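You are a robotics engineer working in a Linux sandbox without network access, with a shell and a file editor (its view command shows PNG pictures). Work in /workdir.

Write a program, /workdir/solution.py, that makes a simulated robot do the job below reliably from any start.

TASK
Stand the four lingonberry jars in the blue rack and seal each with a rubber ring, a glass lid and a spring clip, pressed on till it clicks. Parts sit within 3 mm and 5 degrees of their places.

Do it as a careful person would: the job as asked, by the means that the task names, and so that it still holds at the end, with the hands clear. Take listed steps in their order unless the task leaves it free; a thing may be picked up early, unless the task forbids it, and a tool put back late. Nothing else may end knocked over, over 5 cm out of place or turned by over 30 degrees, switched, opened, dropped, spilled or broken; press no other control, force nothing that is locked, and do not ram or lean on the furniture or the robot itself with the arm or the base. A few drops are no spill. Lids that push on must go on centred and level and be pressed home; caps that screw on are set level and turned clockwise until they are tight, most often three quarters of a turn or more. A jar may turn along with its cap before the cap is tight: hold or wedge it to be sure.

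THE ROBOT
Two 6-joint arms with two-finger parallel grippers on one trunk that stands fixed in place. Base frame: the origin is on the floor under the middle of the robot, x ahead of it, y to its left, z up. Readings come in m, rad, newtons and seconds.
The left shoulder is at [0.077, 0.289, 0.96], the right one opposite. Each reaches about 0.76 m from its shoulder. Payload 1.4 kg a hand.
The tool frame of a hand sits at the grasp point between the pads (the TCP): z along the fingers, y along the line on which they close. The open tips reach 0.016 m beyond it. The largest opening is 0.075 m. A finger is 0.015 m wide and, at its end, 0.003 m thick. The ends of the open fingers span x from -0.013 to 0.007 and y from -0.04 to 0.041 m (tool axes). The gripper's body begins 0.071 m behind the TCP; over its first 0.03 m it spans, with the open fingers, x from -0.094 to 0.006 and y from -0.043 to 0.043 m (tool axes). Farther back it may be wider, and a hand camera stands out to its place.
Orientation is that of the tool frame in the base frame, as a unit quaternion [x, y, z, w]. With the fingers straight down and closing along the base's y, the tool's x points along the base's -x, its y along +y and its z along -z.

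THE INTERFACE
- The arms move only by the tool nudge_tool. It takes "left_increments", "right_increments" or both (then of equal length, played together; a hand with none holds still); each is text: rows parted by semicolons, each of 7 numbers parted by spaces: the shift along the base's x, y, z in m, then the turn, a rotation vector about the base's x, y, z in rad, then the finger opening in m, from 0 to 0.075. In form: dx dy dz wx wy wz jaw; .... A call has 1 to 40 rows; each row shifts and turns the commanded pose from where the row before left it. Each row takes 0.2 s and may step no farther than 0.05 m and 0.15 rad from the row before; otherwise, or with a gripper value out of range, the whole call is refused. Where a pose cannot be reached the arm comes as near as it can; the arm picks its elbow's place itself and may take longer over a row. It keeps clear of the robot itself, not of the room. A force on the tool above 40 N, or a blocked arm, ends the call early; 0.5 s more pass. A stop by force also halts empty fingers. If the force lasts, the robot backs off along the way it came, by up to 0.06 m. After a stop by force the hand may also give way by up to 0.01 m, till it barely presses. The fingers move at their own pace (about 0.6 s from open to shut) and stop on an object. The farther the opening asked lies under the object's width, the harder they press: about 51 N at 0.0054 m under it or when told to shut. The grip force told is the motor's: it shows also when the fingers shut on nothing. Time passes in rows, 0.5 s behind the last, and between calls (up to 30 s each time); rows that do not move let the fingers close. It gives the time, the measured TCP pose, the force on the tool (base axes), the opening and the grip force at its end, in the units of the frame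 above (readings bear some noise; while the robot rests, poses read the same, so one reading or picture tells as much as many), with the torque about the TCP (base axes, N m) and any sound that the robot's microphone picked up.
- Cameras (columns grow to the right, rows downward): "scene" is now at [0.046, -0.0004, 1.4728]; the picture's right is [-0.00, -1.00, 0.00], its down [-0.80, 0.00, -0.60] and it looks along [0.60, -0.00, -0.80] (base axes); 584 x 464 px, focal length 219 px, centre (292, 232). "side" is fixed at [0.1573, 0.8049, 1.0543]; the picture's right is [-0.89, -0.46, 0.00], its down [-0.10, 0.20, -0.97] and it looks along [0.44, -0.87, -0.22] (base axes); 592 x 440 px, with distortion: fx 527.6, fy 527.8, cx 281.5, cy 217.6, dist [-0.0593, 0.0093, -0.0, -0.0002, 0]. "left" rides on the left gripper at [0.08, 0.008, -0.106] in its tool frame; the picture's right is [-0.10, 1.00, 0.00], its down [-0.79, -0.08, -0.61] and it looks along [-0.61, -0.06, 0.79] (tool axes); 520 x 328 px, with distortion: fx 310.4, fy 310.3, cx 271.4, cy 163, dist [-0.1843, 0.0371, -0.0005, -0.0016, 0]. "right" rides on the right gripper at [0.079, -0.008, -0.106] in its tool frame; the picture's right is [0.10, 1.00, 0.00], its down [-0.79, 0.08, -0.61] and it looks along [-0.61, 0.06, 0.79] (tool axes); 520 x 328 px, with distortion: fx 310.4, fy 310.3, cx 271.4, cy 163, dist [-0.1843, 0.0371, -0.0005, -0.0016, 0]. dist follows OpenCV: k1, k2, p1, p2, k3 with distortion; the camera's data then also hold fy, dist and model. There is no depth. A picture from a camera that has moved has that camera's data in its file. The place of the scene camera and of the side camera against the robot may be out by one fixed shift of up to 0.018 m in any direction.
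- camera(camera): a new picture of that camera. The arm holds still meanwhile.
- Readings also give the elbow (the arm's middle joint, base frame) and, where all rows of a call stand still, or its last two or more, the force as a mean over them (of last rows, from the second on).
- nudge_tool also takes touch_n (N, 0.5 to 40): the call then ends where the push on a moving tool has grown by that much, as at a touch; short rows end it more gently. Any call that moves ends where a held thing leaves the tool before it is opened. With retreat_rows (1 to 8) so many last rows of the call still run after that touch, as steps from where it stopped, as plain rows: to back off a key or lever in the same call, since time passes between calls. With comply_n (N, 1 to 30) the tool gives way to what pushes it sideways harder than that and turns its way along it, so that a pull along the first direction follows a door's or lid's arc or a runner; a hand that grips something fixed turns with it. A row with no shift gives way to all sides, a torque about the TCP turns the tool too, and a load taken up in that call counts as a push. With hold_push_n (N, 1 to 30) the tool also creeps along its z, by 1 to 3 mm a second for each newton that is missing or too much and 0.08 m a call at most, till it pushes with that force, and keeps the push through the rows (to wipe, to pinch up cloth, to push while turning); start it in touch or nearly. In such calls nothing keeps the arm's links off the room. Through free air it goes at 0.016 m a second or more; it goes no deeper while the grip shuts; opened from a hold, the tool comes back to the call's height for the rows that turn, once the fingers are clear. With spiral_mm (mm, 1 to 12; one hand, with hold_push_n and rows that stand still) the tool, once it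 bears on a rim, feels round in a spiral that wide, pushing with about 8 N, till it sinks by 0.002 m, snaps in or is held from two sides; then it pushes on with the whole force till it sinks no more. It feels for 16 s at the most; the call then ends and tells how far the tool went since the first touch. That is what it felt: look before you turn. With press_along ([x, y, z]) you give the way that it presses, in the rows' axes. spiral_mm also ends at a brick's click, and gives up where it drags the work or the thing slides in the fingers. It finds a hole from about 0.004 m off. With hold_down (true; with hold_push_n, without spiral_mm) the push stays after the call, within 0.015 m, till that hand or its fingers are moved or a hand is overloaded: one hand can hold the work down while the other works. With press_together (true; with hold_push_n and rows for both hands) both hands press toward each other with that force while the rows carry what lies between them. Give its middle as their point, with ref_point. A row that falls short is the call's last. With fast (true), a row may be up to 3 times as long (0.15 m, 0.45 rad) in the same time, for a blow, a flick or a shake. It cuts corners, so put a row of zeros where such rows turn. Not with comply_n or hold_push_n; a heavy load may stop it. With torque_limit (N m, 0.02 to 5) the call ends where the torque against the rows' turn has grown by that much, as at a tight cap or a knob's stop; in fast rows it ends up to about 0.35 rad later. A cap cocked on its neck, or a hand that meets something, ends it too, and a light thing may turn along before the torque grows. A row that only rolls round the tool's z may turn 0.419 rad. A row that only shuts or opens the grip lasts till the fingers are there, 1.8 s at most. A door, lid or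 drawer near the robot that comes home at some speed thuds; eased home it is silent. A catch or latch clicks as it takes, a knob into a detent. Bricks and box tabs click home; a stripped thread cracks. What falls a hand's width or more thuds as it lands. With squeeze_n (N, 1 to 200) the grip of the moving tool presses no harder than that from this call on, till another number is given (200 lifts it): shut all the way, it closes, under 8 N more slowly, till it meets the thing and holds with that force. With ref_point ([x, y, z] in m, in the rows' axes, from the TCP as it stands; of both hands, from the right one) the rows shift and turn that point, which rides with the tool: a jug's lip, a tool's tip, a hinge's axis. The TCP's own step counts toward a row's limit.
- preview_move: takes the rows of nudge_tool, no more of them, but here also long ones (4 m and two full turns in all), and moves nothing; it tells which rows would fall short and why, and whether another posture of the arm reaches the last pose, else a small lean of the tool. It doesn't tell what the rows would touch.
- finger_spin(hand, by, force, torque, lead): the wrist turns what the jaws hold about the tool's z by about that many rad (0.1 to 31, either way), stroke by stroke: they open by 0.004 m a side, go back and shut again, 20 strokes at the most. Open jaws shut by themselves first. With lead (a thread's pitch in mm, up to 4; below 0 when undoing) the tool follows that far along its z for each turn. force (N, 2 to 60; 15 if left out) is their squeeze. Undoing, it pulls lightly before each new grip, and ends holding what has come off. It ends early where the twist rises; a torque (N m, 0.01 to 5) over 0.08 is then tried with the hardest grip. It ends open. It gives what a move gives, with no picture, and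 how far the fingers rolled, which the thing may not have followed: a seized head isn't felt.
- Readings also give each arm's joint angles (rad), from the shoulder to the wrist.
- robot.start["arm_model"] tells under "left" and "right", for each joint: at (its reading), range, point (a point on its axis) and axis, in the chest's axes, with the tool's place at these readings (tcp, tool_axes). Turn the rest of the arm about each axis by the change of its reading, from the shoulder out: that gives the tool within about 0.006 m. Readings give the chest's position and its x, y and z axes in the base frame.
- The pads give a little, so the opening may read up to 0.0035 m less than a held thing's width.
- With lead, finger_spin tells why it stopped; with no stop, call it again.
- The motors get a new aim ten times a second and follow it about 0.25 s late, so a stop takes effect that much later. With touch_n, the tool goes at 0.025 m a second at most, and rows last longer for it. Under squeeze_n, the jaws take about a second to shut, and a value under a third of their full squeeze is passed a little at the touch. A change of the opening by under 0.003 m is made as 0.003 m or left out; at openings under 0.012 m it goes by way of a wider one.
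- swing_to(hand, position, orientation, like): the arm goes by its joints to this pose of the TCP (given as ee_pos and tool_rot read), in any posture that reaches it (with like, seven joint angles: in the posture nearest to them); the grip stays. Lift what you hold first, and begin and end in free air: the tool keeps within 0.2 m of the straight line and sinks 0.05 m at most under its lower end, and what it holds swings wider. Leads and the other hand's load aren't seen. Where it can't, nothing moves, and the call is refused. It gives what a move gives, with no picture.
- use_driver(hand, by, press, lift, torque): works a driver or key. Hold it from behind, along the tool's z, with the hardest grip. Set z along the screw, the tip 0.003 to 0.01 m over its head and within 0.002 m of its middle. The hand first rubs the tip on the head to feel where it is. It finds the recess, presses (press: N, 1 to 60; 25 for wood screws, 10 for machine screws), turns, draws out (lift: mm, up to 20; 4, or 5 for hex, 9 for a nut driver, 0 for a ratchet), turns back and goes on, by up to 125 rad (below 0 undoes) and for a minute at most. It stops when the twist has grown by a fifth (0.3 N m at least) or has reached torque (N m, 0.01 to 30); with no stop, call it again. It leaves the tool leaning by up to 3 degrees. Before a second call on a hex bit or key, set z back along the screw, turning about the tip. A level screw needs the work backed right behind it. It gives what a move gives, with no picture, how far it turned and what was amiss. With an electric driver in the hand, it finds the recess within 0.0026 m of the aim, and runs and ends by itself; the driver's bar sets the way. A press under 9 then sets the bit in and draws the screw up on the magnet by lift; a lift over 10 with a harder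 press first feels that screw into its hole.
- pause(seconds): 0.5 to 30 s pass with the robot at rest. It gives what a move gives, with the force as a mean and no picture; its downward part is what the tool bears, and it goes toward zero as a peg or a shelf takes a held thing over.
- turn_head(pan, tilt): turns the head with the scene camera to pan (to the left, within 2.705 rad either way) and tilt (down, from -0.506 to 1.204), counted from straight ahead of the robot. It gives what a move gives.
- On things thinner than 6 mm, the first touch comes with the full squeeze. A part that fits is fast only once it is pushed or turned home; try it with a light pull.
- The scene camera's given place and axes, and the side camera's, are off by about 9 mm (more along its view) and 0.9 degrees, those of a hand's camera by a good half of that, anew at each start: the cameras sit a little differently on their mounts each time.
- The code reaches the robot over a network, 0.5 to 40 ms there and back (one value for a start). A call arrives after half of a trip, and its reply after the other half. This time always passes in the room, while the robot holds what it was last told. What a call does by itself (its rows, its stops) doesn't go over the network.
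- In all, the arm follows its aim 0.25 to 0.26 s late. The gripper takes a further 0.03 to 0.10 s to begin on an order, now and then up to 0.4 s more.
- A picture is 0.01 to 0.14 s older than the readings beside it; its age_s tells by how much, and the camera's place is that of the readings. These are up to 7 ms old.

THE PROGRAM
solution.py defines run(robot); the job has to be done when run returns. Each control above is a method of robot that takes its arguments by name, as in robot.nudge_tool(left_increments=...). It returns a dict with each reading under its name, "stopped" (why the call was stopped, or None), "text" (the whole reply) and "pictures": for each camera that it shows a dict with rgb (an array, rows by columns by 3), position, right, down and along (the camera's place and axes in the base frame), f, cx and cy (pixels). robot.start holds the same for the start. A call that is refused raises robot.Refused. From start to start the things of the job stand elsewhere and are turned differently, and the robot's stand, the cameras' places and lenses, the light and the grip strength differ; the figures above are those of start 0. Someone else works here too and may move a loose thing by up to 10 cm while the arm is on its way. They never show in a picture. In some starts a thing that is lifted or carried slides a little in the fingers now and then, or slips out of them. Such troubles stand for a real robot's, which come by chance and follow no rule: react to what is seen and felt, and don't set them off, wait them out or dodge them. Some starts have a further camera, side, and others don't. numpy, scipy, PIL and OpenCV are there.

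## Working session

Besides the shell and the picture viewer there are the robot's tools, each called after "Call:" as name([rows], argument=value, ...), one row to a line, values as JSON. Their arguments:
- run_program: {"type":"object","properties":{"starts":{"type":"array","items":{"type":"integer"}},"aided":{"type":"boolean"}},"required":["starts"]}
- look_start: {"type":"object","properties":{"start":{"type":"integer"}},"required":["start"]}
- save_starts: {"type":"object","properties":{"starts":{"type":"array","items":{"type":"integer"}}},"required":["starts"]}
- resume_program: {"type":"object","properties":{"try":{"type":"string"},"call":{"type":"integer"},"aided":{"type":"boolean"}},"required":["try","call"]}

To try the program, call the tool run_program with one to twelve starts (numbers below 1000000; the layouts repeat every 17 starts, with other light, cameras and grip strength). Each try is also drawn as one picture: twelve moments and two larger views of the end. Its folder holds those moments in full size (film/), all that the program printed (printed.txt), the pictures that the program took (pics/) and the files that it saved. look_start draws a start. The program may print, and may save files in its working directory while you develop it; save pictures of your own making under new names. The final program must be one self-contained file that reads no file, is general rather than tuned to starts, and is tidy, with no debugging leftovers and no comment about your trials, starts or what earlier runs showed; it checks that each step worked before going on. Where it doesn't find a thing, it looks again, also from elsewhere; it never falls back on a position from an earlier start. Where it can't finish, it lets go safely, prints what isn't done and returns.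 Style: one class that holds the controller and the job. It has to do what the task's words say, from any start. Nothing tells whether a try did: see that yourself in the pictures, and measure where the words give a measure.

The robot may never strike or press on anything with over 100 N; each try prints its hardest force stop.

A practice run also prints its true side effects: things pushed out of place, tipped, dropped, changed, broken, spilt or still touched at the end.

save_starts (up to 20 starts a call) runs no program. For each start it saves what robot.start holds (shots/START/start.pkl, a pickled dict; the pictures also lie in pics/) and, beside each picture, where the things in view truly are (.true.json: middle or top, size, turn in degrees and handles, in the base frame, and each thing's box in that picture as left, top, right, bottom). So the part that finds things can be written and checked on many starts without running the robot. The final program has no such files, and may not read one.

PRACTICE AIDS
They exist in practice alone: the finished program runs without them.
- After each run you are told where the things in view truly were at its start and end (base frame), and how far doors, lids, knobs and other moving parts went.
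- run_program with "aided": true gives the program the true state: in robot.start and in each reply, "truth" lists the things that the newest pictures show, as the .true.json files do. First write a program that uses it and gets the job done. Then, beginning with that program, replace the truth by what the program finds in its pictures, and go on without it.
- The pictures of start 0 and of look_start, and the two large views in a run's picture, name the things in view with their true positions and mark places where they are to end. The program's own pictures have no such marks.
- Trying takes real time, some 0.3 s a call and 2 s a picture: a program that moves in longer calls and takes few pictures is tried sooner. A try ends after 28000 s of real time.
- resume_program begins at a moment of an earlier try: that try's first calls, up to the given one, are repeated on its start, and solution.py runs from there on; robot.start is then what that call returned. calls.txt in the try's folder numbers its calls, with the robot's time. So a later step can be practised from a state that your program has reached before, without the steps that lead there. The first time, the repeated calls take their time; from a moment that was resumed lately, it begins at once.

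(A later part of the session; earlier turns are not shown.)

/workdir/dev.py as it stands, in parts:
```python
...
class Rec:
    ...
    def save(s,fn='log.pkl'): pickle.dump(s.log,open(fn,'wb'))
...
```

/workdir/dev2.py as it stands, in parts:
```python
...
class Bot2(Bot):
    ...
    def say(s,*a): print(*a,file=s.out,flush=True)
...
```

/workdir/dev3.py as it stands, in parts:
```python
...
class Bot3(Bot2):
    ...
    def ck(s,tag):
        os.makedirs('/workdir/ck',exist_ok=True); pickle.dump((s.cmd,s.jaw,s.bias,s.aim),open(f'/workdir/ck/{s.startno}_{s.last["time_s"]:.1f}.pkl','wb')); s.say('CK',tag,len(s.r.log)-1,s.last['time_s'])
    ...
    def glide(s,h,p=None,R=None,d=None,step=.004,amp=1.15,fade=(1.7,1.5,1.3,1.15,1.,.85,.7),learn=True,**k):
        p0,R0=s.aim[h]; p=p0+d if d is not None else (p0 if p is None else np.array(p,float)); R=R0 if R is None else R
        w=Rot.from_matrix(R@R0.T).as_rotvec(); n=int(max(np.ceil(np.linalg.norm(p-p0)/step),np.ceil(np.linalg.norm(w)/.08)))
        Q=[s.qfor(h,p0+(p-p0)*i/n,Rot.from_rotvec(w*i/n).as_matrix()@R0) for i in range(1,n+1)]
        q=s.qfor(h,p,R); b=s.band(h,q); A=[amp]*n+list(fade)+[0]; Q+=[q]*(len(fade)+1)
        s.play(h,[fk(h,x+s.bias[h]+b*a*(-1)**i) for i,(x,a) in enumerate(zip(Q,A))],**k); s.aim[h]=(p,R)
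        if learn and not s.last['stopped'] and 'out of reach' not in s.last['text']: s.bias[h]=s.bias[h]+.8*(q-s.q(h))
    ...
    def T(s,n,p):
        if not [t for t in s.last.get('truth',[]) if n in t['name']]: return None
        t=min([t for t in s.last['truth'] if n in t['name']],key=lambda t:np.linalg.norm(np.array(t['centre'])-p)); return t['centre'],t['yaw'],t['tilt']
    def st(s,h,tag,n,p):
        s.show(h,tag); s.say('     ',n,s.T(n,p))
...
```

View /workdir/v/a.png

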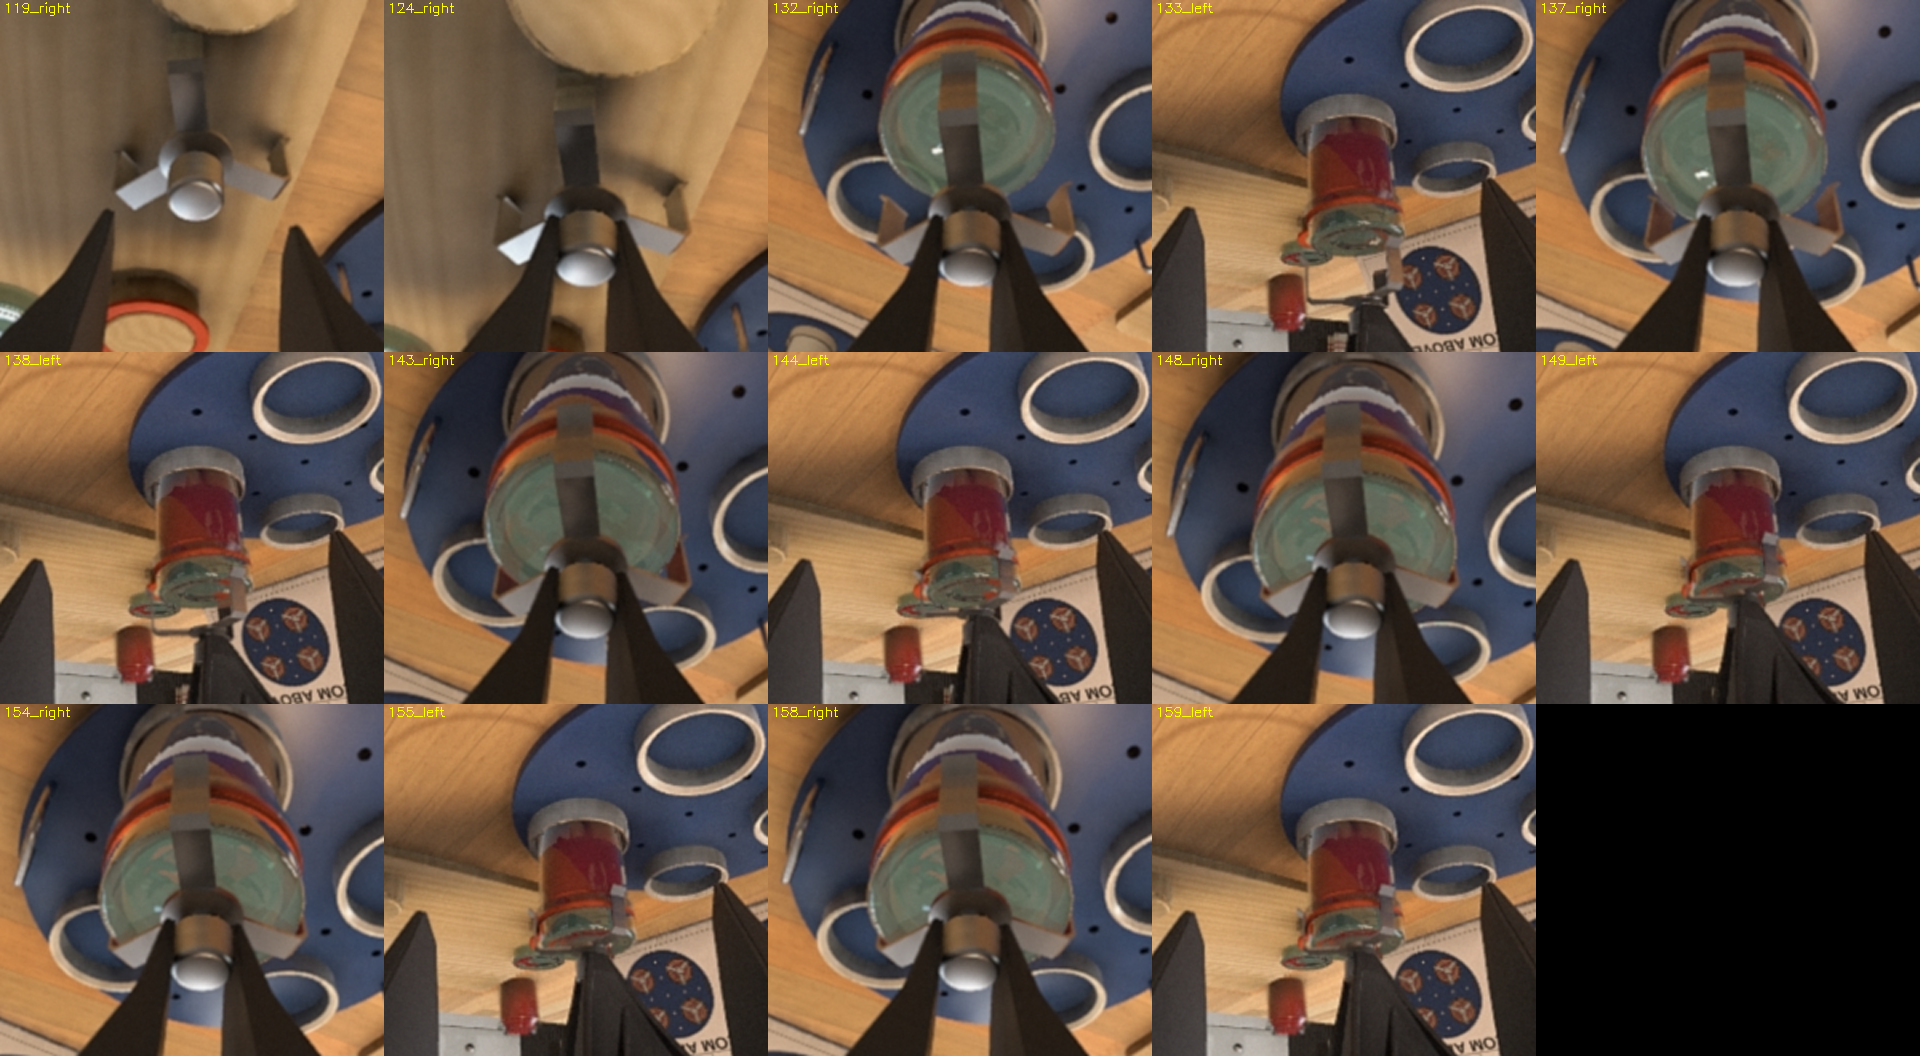

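```bash
cd /workdir && cat solution.py && cat dev.py dev2.py dev3.py && tail -5 runs/026_start0/calls.txt
```

```text
import sys; sys.path.insert(0,'/workdir')
from dev3 import *
Z=np.array([0,0,1.])
def run(robot):
    rec=Rec(robot); b=Bot3(rec,0); h='right'
    try:
        well=np.array([.467,-.121,0]); le=.2; b.cam('scene'); top=np.r_[well[:2],.8205]; b.grip(h,.045)
        def axis(p):
            c,y,t=b.T('clip',p); y=np.radians(y); return np.array(c)-.0063*np.array([-np.sin(y),np.cos(y),0])
        clip=axis(np.array([.44,-.25,.77])); clip[2]=.795; R=tool(azim(h,clip),le); g=R@np.array([.0,0,.002])
        b.go(h,clip-g+Z*.08,R); b.glide(h,clip-g+Z*.02,step=.015); b.cam(h); b.glide(h,clip-g); b.grip(h,0,squeeze_n=15); b.grip(h,0,squeeze_n=200); b.st(h,'clip','clip',clip); b.cam(h)
        b.slide(h,Z*.12,n=4); b.st(h,'clip','clip',clip)
        R=tool(azim(h,well),le); g=R@np.array([.0,0,.002]); c=top+Z*.052
        b.go(h,c-g+Z*.04,R); b.glide(h,c-g+Z*.012,step=.015); b.glide(h); b.st(h,'hover','clip',top)
        e=np.array(b.T('jar',top)[0])-axis(top); e[2]=0; b.glide(h,d=e-Z*.004); b.st(h,'hover','clip',top); b.say(axis(top)); b.cam(h); b.cam('left')
        b.ck('clip above')
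        for i in range(14):
            b.glide(h,d=-Z*.004,learn=False,fade=(1,.8)); b.st(h,'down','clip',top)
            if i%3==2: b.cam(h); b.cam('left')
            if b.last['stopped'] or 'click' in b.last['text']: break
        b.cam(h); b.cam('left'); b.ck('pressed')
    finally: rec.save()
"""development helpers: recorder and simple absolute moves"""
import numpy as np, pickle, time
from scipy.spatial.transform import Rotation as Rot
from kin1 import *
np.set_printoptions(precision=4,suppress=True,linewidth=170)
def fk(h,q):
    sg=1 if h=='left' else -1
    s=q[1]+q[3]-np.pi/2; a=s+q[4]-np.pi/2
    r=0.02+L1*np.sin(q[1])+L2*np.cos(A2-s)-L3*np.sin(a); z=L1*np.cos(q[1])+L2*np.sin(A2-s)-L3*np.cos(a)
    az=-sg*q[0]
    R=Rot.from_euler('z',az).as_matrix()@Rot.from_euler('YXZ',[a,sg*(q[5]-np.pi/2),sg*q[6]]).as_matrix()@DOWN
    return np.array([.06+r*np.cos(az),.3*sg+r*np.sin(az),.96+z])+R@np.array([TX,0,TZ]),R
class Rec:
    def __init__(s,robot):
        s._r=robot; s.start=robot.start; s.Refused=robot.Refused; s.log=[('start',{},robot.start)]
    def __getattr__(s,name):
        f=getattr(s._r,name)
        def g(**k):
            r=f(**k); s.log.append((name,k,r)); return r
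        return g
    def save(s,fn='log.pkl'): pickle.dump(s.log,open(fn,'wb'))
def azim(h,p): return np.arctan2(p[1]-(.3 if h=='left' else -.3),p[0]-.06)
class Bot:
    def __init__(s,robot):
        s.r=robot; s.last=robot.start; s.jaw={h:min(.075,robot.start[h+'_gripper_width']) for h in('left','right')}
        s.cmd={h:s.pose(h) for h in s.jaw}
    def pose(s,h): return np.array(s.last[h+'_ee_pos']),Rot.from_quat(s.last[h+'_tool_rot']).as_matrix()
    def play(s,h,poses,jaw=None,tail=0,**k):
        if jaw is not None: s.jaw[h]=jaw
        rows=[]; p0,R0=s.cmd[h]
        for p,R in list(poses)+[poses[-1]]*tail:
            rows.append(' '.join(f'{v:.6f}' for v in [*(p-p0),*Rot.from_matrix(R@R0.T).as_rotvec(),s.jaw[h]])); p0,R0=p,R
        for i in range(0,len(rows),40):
            s.last=s.r.nudge_tool(**{h+'_increments':';'.join(rows[i:i+40])},**k)
        s.cmd[h]=(p0,R0); s.last['cmd']=dict(s.cmd)
        odd=[l for l in s.last['text'].split('\n') if not l.startswith(('left_','right_','time','chest','head','left joints','right joints'))]
        if odd: print('   !',odd)
        if s.last['stopped']: s.cmd[h]=s.pose(h)
        return s.last
    def toq(s,h,q,step=0.04,**k):
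        q0=ik(h,*s.cmd[h])[0]
        for n in range(1,200):
            P=[fk(h,q0+(q-q0)*i/n) for i in range(n+1)]
            if all(np.linalg.norm(a[0]-b[0])<step and Rot.from_matrix(a[1]@b[1].T).magnitude()<0.14 for a,b in zip(P,P[1:])): break
        return s.play(h,P[1:],**k)
    def to(s,h,p,R,**k):
        p=np.array(p,float)
        if not ok(h,p,R,0.02): print('unreachable',h,p); return None
        return s.toq(h,ik(h,p,R)[0],**k)
    def line(s,h,p=None,R=None,d=None,step=0.03,**k):
        p0,R0=s.cmd[h]; p=p0+np.array(d) if d is not None else (p0 if p is None else np.array(p,float)); R=R0 if R is None else R
        w=Rot.from_matrix(R@R0.T).as_rotvec()
        n=int(max(1,np.ceil(np.linalg.norm(p-p0)/step),np.ceil(np.linalg.norm(w)/0.14)))
        return s.play(h,[(p0+(p-p0)*i/n,Rot.from_rotvec(w*i/n).as_matrix()@R0) for i in range(1,n+1)],**k)
    def show(s,h,tag=''):
        r=s.last; p,R=s.pose(h)
        print(tag,r['time_s'],np.round(p,4),np.round(Rot.from_matrix(R@DOWN).as_euler('ZYX',degrees=True),1),'lag',np.round((s.cmd[h][0]-p)*1000,1),'F',r[h+'_contact_force'],'w',r[h+'_gripper_width'],r[h+'_grasp_force'],r['stopped'] or '',flush=True)
    def cam(s,c): return s.r.camera(camera=c)
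from cal2 import *
DEL=np.array([.004,.015,0,.012,.012,.009,.007])
class Bot2(Bot):
    def __init__(s,robot,start):
        super().__init__(robot); s.th={h:pickle.load(open('/workdir/cal2.pkl','rb'))[f'start{start}',h] for h in('left','right')}; s.out=open('out.txt','w')
    def say(s,*a): print(*a,file=s.out,flush=True)
    def q(s,h): return ik(h,*s.pose(h))[0]
    def true(s,h): return truetool(h,s.q(h),s.th[h])
    def qfor(s,h,p,R):
        q=ik(h,np.array(p)-s.th[h][12:15],R)[0]; return q-dq(h,q,s.th[h])
    def go(s,h,p,R,fine=0,**k):
        q=s.qfor(h,p,R); s.toq(h,q,**k)
        for i in range(fine):
            pt,Rt=s.true(h); e=np.array(p)-pt
            if np.linalg.norm(e)<.001: break
            s.line(h,d=e)
    def show(s,h,tag=''):
        r=s.last; p,R=s.true(h)
        s.say(tag,r['time_s'],np.round(p,4),np.round(Rot.from_matrix(R@DOWN).as_euler('ZYX',degrees=True),1),'lag',np.round((s.cmd[h][0]-s.pose(h)[0])*1000,1),'F',r[h+'_contact_force'],'w',r[h+'_gripper_width'],r[h+'_grasp_force'],r['stopped'] or '',[l for l in r['text'].split('\n') if not l.startswith(('left_','right_','time','chest','head','left joints','right joints'))] or '')
    def look(s,h,tgt,yaw,lean,dist,up=.2,**k):
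        R=tool(azim(h,tgt)+yaw,lean); v=R@np.array([-.61,0,.79])-up*R@np.array([-.79,0,-.61])
        p=np.array(tgt)-dist*v/np.linalg.norm(v)-R@np.array([.08,0,-.106])
        s.go(h,p,R,**k); return p
    def truth(s,name,near,r=None):
        T=[t for t in (r or s.last)['truth'] if name in t['name']]
        if not T: return None
        t=min(T,key=lambda t:np.linalg.norm(np.array(t['centre'][:2])-near[:2])); return t['centre'],t['yaw'],t['tilt']
from dev2 import *
import os
BAND=np.array([.005,.018,0,-.012,.011,.009,.007])
class Bot3(Bot2):
    def __init__(s,robot,start):
        super().__init__(robot,start); s.bias={h:np.zeros(7) for h in s.jaw}; s.aim={h:s.true(h) for h in s.jaw}
        fn=f'/workdir/ck/{start}_{robot.start["time_s"]:.1f}.pkl'; s.startno=start
        if robot.start['time_s']>0 and os.path.exists(fn): s.cmd,s.jaw,s.bias,s.aim=pickle.load(open(fn,'rb'))
    def ck(s,tag):
        os.makedirs('/workdir/ck',exist_ok=True); pickle.dump((s.cmd,s.jaw,s.bias,s.aim),open(f'/workdir/ck/{s.startno}_{s.last["time_s"]:.1f}.pkl','wb')); s.say('CK',tag,len(s.r.log)-1,s.last['time_s'])
    def q(s,h): return np.array(s.last[h+'_joint angles'])*.6+.4*ik(h,*s.pose(h))[0]
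    def band(s,h,q):
        b=BAND.copy(); r=np.linalg.norm(fk(h,q)[0][:2]-[.06,.3 if h=='left' else -.3]); b[1]=.016+.035*max(r-.3,0)
        p0=fk(h,q)[0]; J=lambda j:(fk(h,q+np.eye(7)[j]*1e-4)[0]-p0)*1e4
        b[5]*=-np.sign(J(0)@J(5)); b[4]*=-np.sign(J(4)@(J(1)*b[1]+J(3)*b[3]))
        return b
    def go(s,h,p,R,**k):
        s.aim[h]=(np.array(p,float),R); s.toq(h,s.qfor(h,p,R)+s.bias[h],**k)
    def glide(s,h,p=None,R=None,d=None,step=.004,amp=1.15,fade=(1.7,1.5,1.3,1.15,1.,.85,.7),learn=True,**k):
        p0,R0=s.aim[h]; p=p0+d if d is not None else (p0 if p is None else np.array(p,float)); R=R0 if R is None else R
        w=Rot.from_matrix(R@R0.T).as_rotvec(); n=int(max(np.ceil(np.linalg.norm(p-p0)/step),np.ceil(np.linalg.norm(w)/.08)))
        Q=[s.qfor(h,p0+(p-p0)*i/n,Rot.from_rotvec(w*i/n).as_matrix()@R0) for i in range(1,n+1)]
        q=s.qfor(h,p,R); b=s.band(h,q); A=[amp]*n+list(fade)+[0]; Q+=[q]*(len(fade)+1)
        s.play(h,[fk(h,x+s.bias[h]+b*a*(-1)**i) for i,(x,a) in enumerate(zip(Q,A))],**k); s.aim[h]=(p,R)
        if learn and not s.last['stopped'] and 'out of reach' not in s.last['text']: s.bias[h]=s.bias[h]+.8*(q-s.q(h))
    def show(s,h,tag=''):
        r=s.last; p,R=s.true(h)
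        s.say(tag,r['time_s'],np.round(p,4),np.round(Rot.from_matrix(R@DOWN).as_euler('ZYX',degrees=True),1),'err',np.round((p-s.aim[h][0])*1000,1),'F',r[h+'_contact_force'],'w',r[h+'_gripper_width'],r[h+'_grasp_force'],r['stopped'] or '',[l for l in r['text'].split('\n') if not l.startswith(('left_','right_','time','chest','head','left joints','right joints'))] or '')
    def grip(s,h,jaw,**k): s.play(h,[s.cmd[h]],jaw=jaw,**k)
    def T(s,n,p):
        if not [t for t in s.last.get('truth',[]) if n in t['name']]: return None
        t=min([t for t in s.last['truth'] if n in t['name']],key=lambda t:np.linalg.norm(np.array(t['centre'])-p)); return t['centre'],t['yaw'],t['tilt']
    def st(s,h,tag,n,p):
        s.show(h,tag); s.say('     ',n,s.T(n,p))
    def slide(s,h,d,n=2,gain=.8,tail=0,**k):
        p0,R=s.aim[h]; q0=s.qfor(h,p0,R); Q=[s.qfor(h,p0+np.array(d)*i/n,R) for i in range(1,n+1)]; b=np.abs(s.band(h,q0))
        ff=gain*b*np.clip((Q[-1]-q0)/.002,-1,1)
        s.play(h,[fk(h,q+s.bias[h]+ff) for q in Q],tail=tail,**k); s.aim[h]=(p0+d,R)
    def rows(s,h,steps,gain=.8,**k):
        """steps: list of (offset from aim, jaw)"""
        p0,R=s.aim[h]; q0=s.qfor(h,p0,R); Q=[s.qfor(h,p0+np.array(d),R) for d,_ in steps]; b=np.abs(s.band(h,q0)); txt=[]; pc,Rc=s.cmd[h]; qp=q0; ff=0
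        for q,(d,j) in zip(Q,steps):
            if np.abs(q-qp).max()>1e-6: ff=gain*b*np.clip((q-qp)/.002,-1,1)
            qp=q; p,Rn=fk(h,q+s.bias[h]+ff); txt.append(' '.join(f'{v:.6f}' for v in [*(p-pc),*Rot.from_matrix(Rn@Rc.T).as_rotvec(),j])); pc,Rc=p,Rn
        s.last=s.r.nudge_tool(**{h+'_increments':';'.join(txt)},**k); s.jaw[h]=steps[-1][1]; s.cmd[h]=s.pose(h) if s.last['stopped'] else (pc,Rc); s.aim[h]=(p0+steps[-1][0],R)
125 158.5 s camera
126 160.0 s nudge_tool
127 161.5 s nudge_tool
128 161.5 s camera
129 161.6 s camera
```

```bash
cd /workdir && cat kin1.py vis0.py last.sh mont.py && ls
```

```text
import numpy as np
from scipy.spatial.transform import Rotation as Rot
DOWN=np.diag([-1.,1,-1])
def tool(yaw,lean):
    return Rot.from_euler('ZY',[yaw,-lean]).as_matrix()@DOWN
L1=0.264; L2=np.hypot(.245,.06); A2=np.arctan2(.06,.245); L3=0.074; TZ=0.1663; TX=0.044
def ik(h,p,R):
    sg=1 if h=='left' else -1
    W=p-R@np.array([TX,0,TZ])-np.array([0.06,0.3*sg,0.96])
    az=np.arctan2(W[1],W[0]); r=np.hypot(W[0],W[1])
    Rl=Rot.from_euler('z',-az).as_matrix()@R@DOWN   # = Ry(a) Rx(b) Rz(c)
    a,b,c=Rot.from_matrix(Rl).as_euler('YXZ')
    r4=r+L3*np.sin(a)-0.02; z4=W[2]+L3*np.cos(a)
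    d=np.hypot(r4,z4)
    cs=(d*d+L1*L1-L2*L2)/(2*d*L1)
    if abs(cs)>1: return None
    e1=np.arctan2(z4,r4)+np.arccos(cs)
    e2=np.arctan2(z4-L1*np.sin(e1),r4-L1*np.cos(e1))
    q1=np.pi/2-e1; s=A2-e2   # forearm pitch down
    q3=np.pi/2+s-q1; q4=np.pi/2+a-s
    return np.array([-sg*az,q1,0,q3,q4,np.pi/2+sg*b,sg*c]),d
def ok(h,p,R,m=0.05):
    s=ik(h,p,R)
    if s is None: return False
    q,d=s
    return d<0.508 and abs(q[4])<1.536-m and abs(q[6])<2.06-m and -1.5<q[1]<2 and .1<q[3]<3 and .1<q[5]<3.05
if __name__=='__main__':
    import pickle
    L=pickle.load(open('runs/004_start0/log.pkl','rb'))
    for n,k,r in L[4::12]:
        if n=='nudge_tool':
            for h in('left','right'):
                print(np.round(ik(h,np.array(r[h+'_ee_pos']),Rot.from_quat(r[h+'_tool_rot']).as_matrix())[0]-r[h+'_joint angles'],3))
    for z in(0.75,0.82,0.88):
        print('z',z,'max radius; rows lean, cols yaw rel. azimuth')
        ys=range(0,181,15); print('    ',' '.join(f'{y:4d}' for y in ys))
        for lean in(-40,-30,-20,-10,0,10,15,20,25,30,40):
            o=[]
            for y in ys:
                R=tool(np.radians(y),np.radians(lean))
                rs=[r for r in np.arange(.3,.75,.005) if ok('left',np.array([.06+r,.3,z]),R)]
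                o.append(max(rs) if rs else 0)
            print(f'{lean:4d}',' '.join(f'{int(v*1000):4d}' for v in o))
import numpy as np, cv2, pickle, json
from scipy.spatial.transform import Rotation as Rot
from scipy.optimize import least_squares
np.set_printoptions(precision=4,suppress=True,linewidth=170)
class Cam:
    def __init__(s,pic,R=None,c=None):
        s.pic=pic; s.rgb=np.asarray(pic['rgb']).astype(np.float32)
        s.R=np.array([pic['right'],pic['down'],pic['along']],float).T if R is None else R
        s.c=np.array(pic['position'],float) if c is None else c
        s.f=np.array([pic['f'],pic.get('fy',pic['f'])]); s.pp=np.array([pic['cx'],pic['cy']])-0.0; s.k=np.array(pic.get('dist',np.zeros(5)))
    def moved(s,x):
        import copy; o=copy.copy(s); o.R=Rot.from_rotvec(x[3:6]).as_matrix()@s.R; o.c=s.c+x[:3]; return o
    def proj(s,P):
        X=(P-s.c)@s.R; z=np.maximum(X[...,2],1e-3); x=X[...,0]/z; y=X[...,1]/z
        r2=np.minimum(x*x+y*y,2.5); k1,k2,p1,p2,k3=s.k; d=1+r2*(k1+r2*(k2+r2*k3))
        return np.stack([x*d+2*p1*x*y+p2*(r2+2*x*x),y*d+p1*(r2+2*y*y)+2*p2*x*y],-1)*s.f+s.pp
    def ray(s,uv):
        uv=np.asarray(uv,float); K=np.array([[s.f[0],0,s.pp[0]],[0,s.f[1],s.pp[1]],[0,0,1]])
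        xy=cv2.undistortPointsIter(uv.reshape(-1,1,2),K,s.k,None,None,(3,30,1e-9)).reshape(uv.shape)
        d=np.concatenate([xy,np.ones(xy.shape[:-1]+(1,))],-1)@s.R.T
        return d/np.linalg.norm(d,axis=-1,keepdims=True)
    def onz(s,uv,z):
        d=s.ray(uv); return s.c+d*((z-s.c[2])/d[...,2:3])
def samp(im,uv):
    sh=uv.shape[:-1]; m=uv.reshape(-1,sh[-1],2).astype(np.float32)
    o=cv2.remap(im,m[...,0].copy(),m[...,1].copy(),cv2.INTER_LINEAR,borderMode=cv2.BORDER_REPLICATE)
    return o.reshape(sh+o.shape[2:])
def edges(cam,uv,n,feat,K,mask=None):
    """n points out of the region in which feat is high"""
    t=np.arange(-K-3,K+3.01,.5); tg=np.stack([-n[:,1],n[:,0]],1)
    pts=uv[:,None]+n[:,None]*t[None,:,None]
    c=sum(samp(cam.rgb,pts+tg[:,None]*o) for o in(-1,0,1))/3
    f=feat(c); sc=(f[:,:-8]-f[:,8:]); tt=t[4:-4]
    sc=sc[:,2:-2]; tt=tt[2:-2]
    i=np.argmax(sc*(1-.3*(tt/K)**2),1); N=np.arange(len(uv)); best=sc[N,i]; i=i+6
    d=c[N,i-4]-c[N,i+4]; d/=np.linalg.norm(d,axis=1,keepdims=True)+1e-6
    g=np.einsum('ntc,nc->nt',c[:,:-2]-c[:,2:],d)
    idx=np.clip(i[:,None]-1+np.arange(-4,5),0,g.shape[1]-1); gg=g[N[:,None],idx]
    w=np.maximum(gg-.5*gg.max(1,keepdims=True),0)+1e-9
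    off=(w*t[idx+1]).sum(1)/w.sum(1)
    q=uv+n*off[:,None]; H,W=cam.rgb.shape[:2]
    good=(q[:,0]>3)&(q[:,0]<W-4)&(q[:,1]>3)&(q[:,1]<H-4)
    if mask is not None: good&=samp(mask,q[None])[0]<.01
    return q,best*good
def blue(c): return np.log((c[...,2]+12)/(c[...,0]+12))
def overlay(cam,sets,fn,s=3,crop=None):
    im=cv2.resize(cam.rgb[...,::-1].astype(np.uint8),None,fx=s,fy=s,interpolation=cv2.INTER_CUBIC)
    for uv,col in sets:
        for p in uv:
            if np.all(np.abs(p)<3000): cv2.circle(im,(int(round((p[0]+.5)*s-.5)),int(round((p[1]+.5)*s-.5))),1,col,-1)
    if crop: im=im[crop[1]*s:crop[3]*s,crop[0]*s:crop[2]*s]
    if fn: cv2.imwrite(fn,im)
    return im
def circ(n): a=np.arange(n)*2*np.pi/n; return np.stack([np.cos(a),np.sin(a),0*a],1)
#!/bin/bash
# last.sh npics [cols scale crop]
cd /workdir; d=$(ls -d runs/* | tail -1); cut -c1-190 $d/out.txt; python3 mont.py ${2:-3} ${3:-2} ${4:-100,0,420,220} $(ls $d/pics/*_{left,right}.png 2>/dev/null| grep -v /000_ | sort | tail -$1)
import sys,cv2,numpy as np
def mont(ims,cols,fn='/workdir/v/a.png'):
    H=max(i.shape[0] for i in ims); W=max(i.shape[1] for i in ims)
    ims=[cv2.copyMakeBorder(i,0,H-i.shape[0],0,W-i.shape[1],cv2.BORDER_CONSTANT) for i in ims]
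    while len(ims)%cols: ims.append(np.zeros_like(ims[0]))
    cv2.imwrite(fn,np.vstack([np.hstack(ims[i:i+cols]) for i in range(0,len(ims),cols)]))
if __name__=='__main__':
    # mont.py cols scale x0,y0,x1,y1|- files...
    cols=int(sys.argv[1]); s=float(sys.argv[2]); ims=[]
    for f in sys.argv[4:]:
        im=cv2.imread(f)
        if sys.argv[3]!='-': x0,y0,x1,y1=map(int,sys.argv[3].split(',')); im=im[y0:y1,x0:x1]
        im=cv2.resize(im,None,fx=s,fy=s,interpolation=cv2.INTER_CUBIC if s>1 else cv2.INTER_AREA)
        cv2.putText(im,f.split('/')[-1][:-4],(3,12),0,.45,(0,255,255),1); ims.append(im)
    mont(ims,cols)
__pycache__
an1.py
an2.py
an3.py
cal0.pkl
cal0.py
cal1.py
cal2.pkl
cal2.py
ck
dev.py
dev2.py
dev3.py
fing0.py
kin0.py
kin1.py
last.sh
lay.py
m1.py
mont.py
pics
plt.py
runs
shots
solution.py
start0
up.py
v
vis0.py
```

```bash
cd /workdir && ls ck && cat > solution.py <<'E'
import sys; sys.path.insert(0,'/workdir')
from dev3 import *
Z=np.array([0,0,1.])
def run(robot):
    rec=Rec(robot); b=Bot3(rec,0); h='right'
    try:
        well=np.array([.467,-.121,0]); le=.2; b.cam('scene'); top=np.r_[well[:2],.8205]
        b.cam(h)
        for i in range(12):
            b.glide(h,d=-Z*.008,learn=False,fade=(.8,)); b.st(h,'down','clip',top); b.say(b.last[h+'_torque'], b.T('lid',top), b.T('jar',top))
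            if i%3==2: b.cam(h); b.cam('left')
            if b.last['stopped'] or 'click' in b.last['text']: break
        b.say(b.last['text'])
        b.cam(h); b.cam('left'); b.ck('pressed')
    finally: rec.save()
E
```

```text
0_117.0.pkl
0_139.8.pkl
0_161.5.pkl
0_28.3.pkl
0_35.3.pkl
0_42.5.pkl
0_42.6.pkl
0_47.2.pkl
0_47.8.pkl
0_48.8.pkl
0_52.6.pkl
0_52.7.pkl
0_53.3.pkl
0_58.4.pkl
0_58.7.pkl
0_60.6.pkl
0_60.9.pkl
0_89.7.pkl
```

Call:
resume_program(try="026_start0", call=127, aided=true)

```text
start 0: the program ran to its end; ended at 178 s after 21 calls; force stops 1, the hardest at 41 N; side effects: preserve clip1 is still touched; picture: runs/027_start0/film.png
truly, at the start (base frame, m): preserving rack middle [0.513, -0.068, 0.759], turned -87.0 degrees; lingonberry jar middle [0.678, 0.33, 0.768], turned 80.0 degrees; rubber ring middle [0.56, 0.13, 0.767], turned -90.0 degrees; glass lid middle [0.64, 0.208, 0.746], turned -118.0 degrees; lingonberry jar middle [0.636, -0.449, 0.776], turned 135.0 degrees; rubber ring middle [0.551, -0.249, 0.767], turned -87.0 degrees; glass lid middle [0.578, -0.322, 0.756], turned 74.0 degrees; lingonberry jar middle [0.392, 0.347, 0.786], turned -90.0 degrees; rubber ring middle [0.39, 0.13, 0.767], turned -90.0 degrees; glass lid middle [0.475, 0.33, 0.756], turned -90.0 degrees; lingonberry jar middle [0.393, -0.459, 0.786], turned -87.0 degrees; rubber ring middle [0.381, -0.259, 0.767], turned -87.0 degrees; glass lid middle [0.478, -0.454, 0.756], turned -87.0 degrees; spring clip middle [0.468, 0.217, 0.772], turned 122.0 degrees; spring clip middle [0.472, -0.251, 0.772], turned -62.0 degrees; spring clip middle [0.359, 0.205, 0.77], turned -115.0 degrees
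truly, at the end (base frame, m): preserving rack middle [0.513, -0.068, 0.759], turned -87.0 degrees; lingonberry jar middle [0.678, 0.33, 0.768], turned 80.0 degrees; rubber ring middle [0.56, 0.13, 0.767], turned -90.0 degrees; glass lid middle [0.64, 0.208, 0.746], turned -118.0 degrees; lingonberry jar middle [0.636, -0.449, 0.776], turned 135.0 degrees; rubber ring middle [0.551, -0.249, 0.768], turned -87.0 degrees; glass lid middle [0.578, -0.322, 0.756], turned 74.0 degrees; lingonberry jar middle [0.392, 0.347, 0.786], turned -90.0 degrees; rubber ring middle [0.39, 0.13, 0.767], turned -90.0 degrees; glass lid middle [0.475, 0.33, 0.756], turned -90.0 degrees; lingonberry jar middle [0.465, -0.121, 0.785], turned -38.0 degrees; rubber ring middle [0.465, -0.121, 0.814], turned -73.0 degrees; glass lid middle [0.466, -0.121, 0.822], turned -43.0 degrees; spring clip middle [0.468, 0.217, 0.772], turned 122.0 degrees; spring clip middle [0.464, -0.114, 0.826], turned 5.0 degrees; spring clip middle [0.359, 0.205, 0.77], turned -115.0 degrees
   ! ['heard: snap']
   ! ['stops so far: 1, the hardest at 41 N', 'stopped in row 2 (right hand): the force on the tool passed its limit at 41 N (the readings are from after the stop); the commanded pose is now the measured one']
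```

```bash
cd /workdir && ./last.sh 8 4 1.3 60,0,460,260
```

```text
down 163.5 [ 0.4679 -0.1202  0.8469] [ 23.6 -12.9   0.3] err [1.8 0.9 5.8] F [-0.1, -0.6, 10.0] w 0.0151 5.8  
      clip ([0.467, -0.114, 0.827], 6.0, 0)
[-0.11, 0.16, 0.01] ([0.468, -0.12, 0.821], -43.0, 0) ([0.467, -0.121, 0.784], -38.0, 0)
down 165.0 [ 0.4679 -0.1199  0.8464] [ 23.7 -13.3   0.2] err [ 1.8  1.2 13.2] F [-5.8, -2.9, 12.0] w 0.0151 5.8  
      clip ([0.467, -0.114, 0.827], 6.0, 0)
[-0.01, 0.02, 0.0] ([0.468, -0.12, 0.821], -43.0, 0) ([0.467, -0.121, 0.784], -38.0, 0)
down 166.7 [ 0.4678 -0.1196  0.8459] [ 23.8 -13.8   0.2] err [ 1.7  1.5 20.8] F [-1.2, -0.2, 16.8] w 0.0151 5.9  
      clip ([0.467, -0.114, 0.827], 6.0, 0)
[-0.1, 0.23, 0.06] ([0.468, -0.12, 0.821], -43.0, 0) ([0.467, -0.121, 0.784], -38.0, 0)
down 168.2 [ 0.4682 -0.1199  0.8452] [ 23.7 -13.8   0.1] err [ 2.1  1.1 28.1] F [-3.3, -1.3, 18.4] w 0.0151 5.9  
      clip ([0.467, -0.114, 0.827], 6.0, 0)
[-0.09, 0.19, 0.01] ([0.468, -0.12, 0.821], -43.0, 0) ([0.467, -0.121, 0.784], -38.0, 0)
down 169.8 [ 0.4682 -0.1198  0.8444] [ 23.7 -13.8   0.2] err [ 2.1  1.3 35.2] F [-6.1, -3.0, 21.3] w 0.0151 6.2  
      clip ([0.467, -0.114, 0.827], 6.0, 0)
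[-0.11, 0.2, 0.01] ([0.468, -0.12, 0.821], -43.0, 0) ([0.467, -0.121, 0.784], -38.0, 0)
down 171.3 [ 0.4683 -0.1206  0.8431] [ 23.7 -13.7   0.2] err [ 2.2  0.5 42. ] F [-4.4, -1.9, 25.8] w 0.0151 5.9  ['heard: snap']
      clip ([0.466, -0.114, 0.826], 6.0, 0)
[-0.15, 0.28, -0.02] ([0.468, -0.12, 0.821], -43.0, 0) ([0.467, -0.121, 0.784], -38.0, 0)
down 172.8 [ 0.4682 -0.1204  0.8427] [ 23.8 -13.8   0.2] err [ 2.1  0.7 49.5] F [-6.1, -2.7, 28.3] w 0.0151 6.1  
      clip ([0.466, -0.114, 0.826], 6.0, 0)
[-0.24, 0.32, -0.02] ([0.468, -0.12, 0.821], -43.0, 0) ([0.467, -0.12, 0.784], -38.0, 0)
down 174.4 [ 0.4672 -0.1206  0.8389] [ 23.7 -13.5   0.3] err [ 1.1  0.4 53.7] F [-9.3, -3.8, 28.6] w 0.0151 6.4  
      clip ([0.466, -0.114, 0.826], 5.0, 0)
[-0.19, 0.19, 0.0] ([0.468, -0.12, 0.821], -43.0, 0) ([0.467, -0.12, 0.784], -38.0, 0)
down 175.9 [ 0.467  -0.1206  0.8372] [ 23.7 -13.1   0.3] err [ 0.9  0.5 60.1] F [-5.5, -3.1, 32.9] w 0.0151 6.2  
      clip ([0.466, -0.114, 0.826], 5.0, 0)
[-0.19, 0.29, 0.0] ([0.468, -0.12, 0.821], -43.0, 0) ([0.467, -0.12, 0.784], -38.0, 0)
down 177.4 [ 0.4676 -0.1205  0.8371] [ 23.8 -13.4   0.3] err [ 1.5  0.6 68. ] F [-9.8, -4.9, 35.3] w 0.0151 6.3  
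      clip ([0.467, -0.114, 0.826], 5.0, 0)
[-0.2, 0.32, -0.01] ([0.468, -0.12, 0.821], -43.0, 0) ([0.467, -0.12, 0.784], -38.0, 0)
down 178.3 [ 0.4635 -0.121   0.8472] [ 23.9 -12.7   0.3] err [-2.6  0.  86.1] F [4.3, 1.2, 3.2] w 0.0154 6.6 stopped in row 2 (right hand): the force on the tool passed its limit at 41 N (th
      clip ([0.463, -0.115, 0.826], 5.0, 2)
[-0.04, 0.16, 0.0] ([0.465, -0.121, 0.822], -43.0, 1) ([0.465, -0.121, 0.785], -38.0, 1)
time_s: 178.3
left_ee_pos: [0.3615, -0.0016, 0.8822]
left_tool_rot: [0.382, 0.883, -0.102, 0.253]
left_contact_force: [1.2, -1.1, -0.3]
left_torque: [0.01, -0.02, 0.03]
left_gripper_width: 0.0751
left_grasp_force: 0.1
left_joint angles: [0.789, 0.332, 0.0, 1.887, 0.37, 1.571, -0.028]
left_elbow: [0.1351, 0.225, 1.2101]
right_ee_pos: [0.4658, -0.1189, 0.8487]
right_tool_rot: [-0.225, 0.967, 0.037, 0.116]
right_contact_force: [4.3, 1.2, 3.2]
right_torque: [-0.04, 0.16, 0.0]
right_gripper_width: 0.0154
right_grasp_force: 6.6
right_joint angles: [0.412, 0.688, 0.0, 1.412, 0.801, 1.539, -0.042]
right_elbow: [0.2319, -0.225, 1.1641]
right joints allow a turn about the tool's z of: [2.094, -2.094]
chest position: [0.0001, 0.0, 0.9599]
chest axes: [[1.0, 0.0, 0.0001], [0.0, 1.0, 0.0], [-0.0001, 0.0, 1.0]]
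head pan, tilt: [-0.005, 0.934]
stops so far: 1, the hardest at 41 N
stopped in row 2 (right hand): the force on the tool passed its limit at 41 N (the readings are from after the stop); the commanded pose is now the measured one
CK pressed 21 178.3
```

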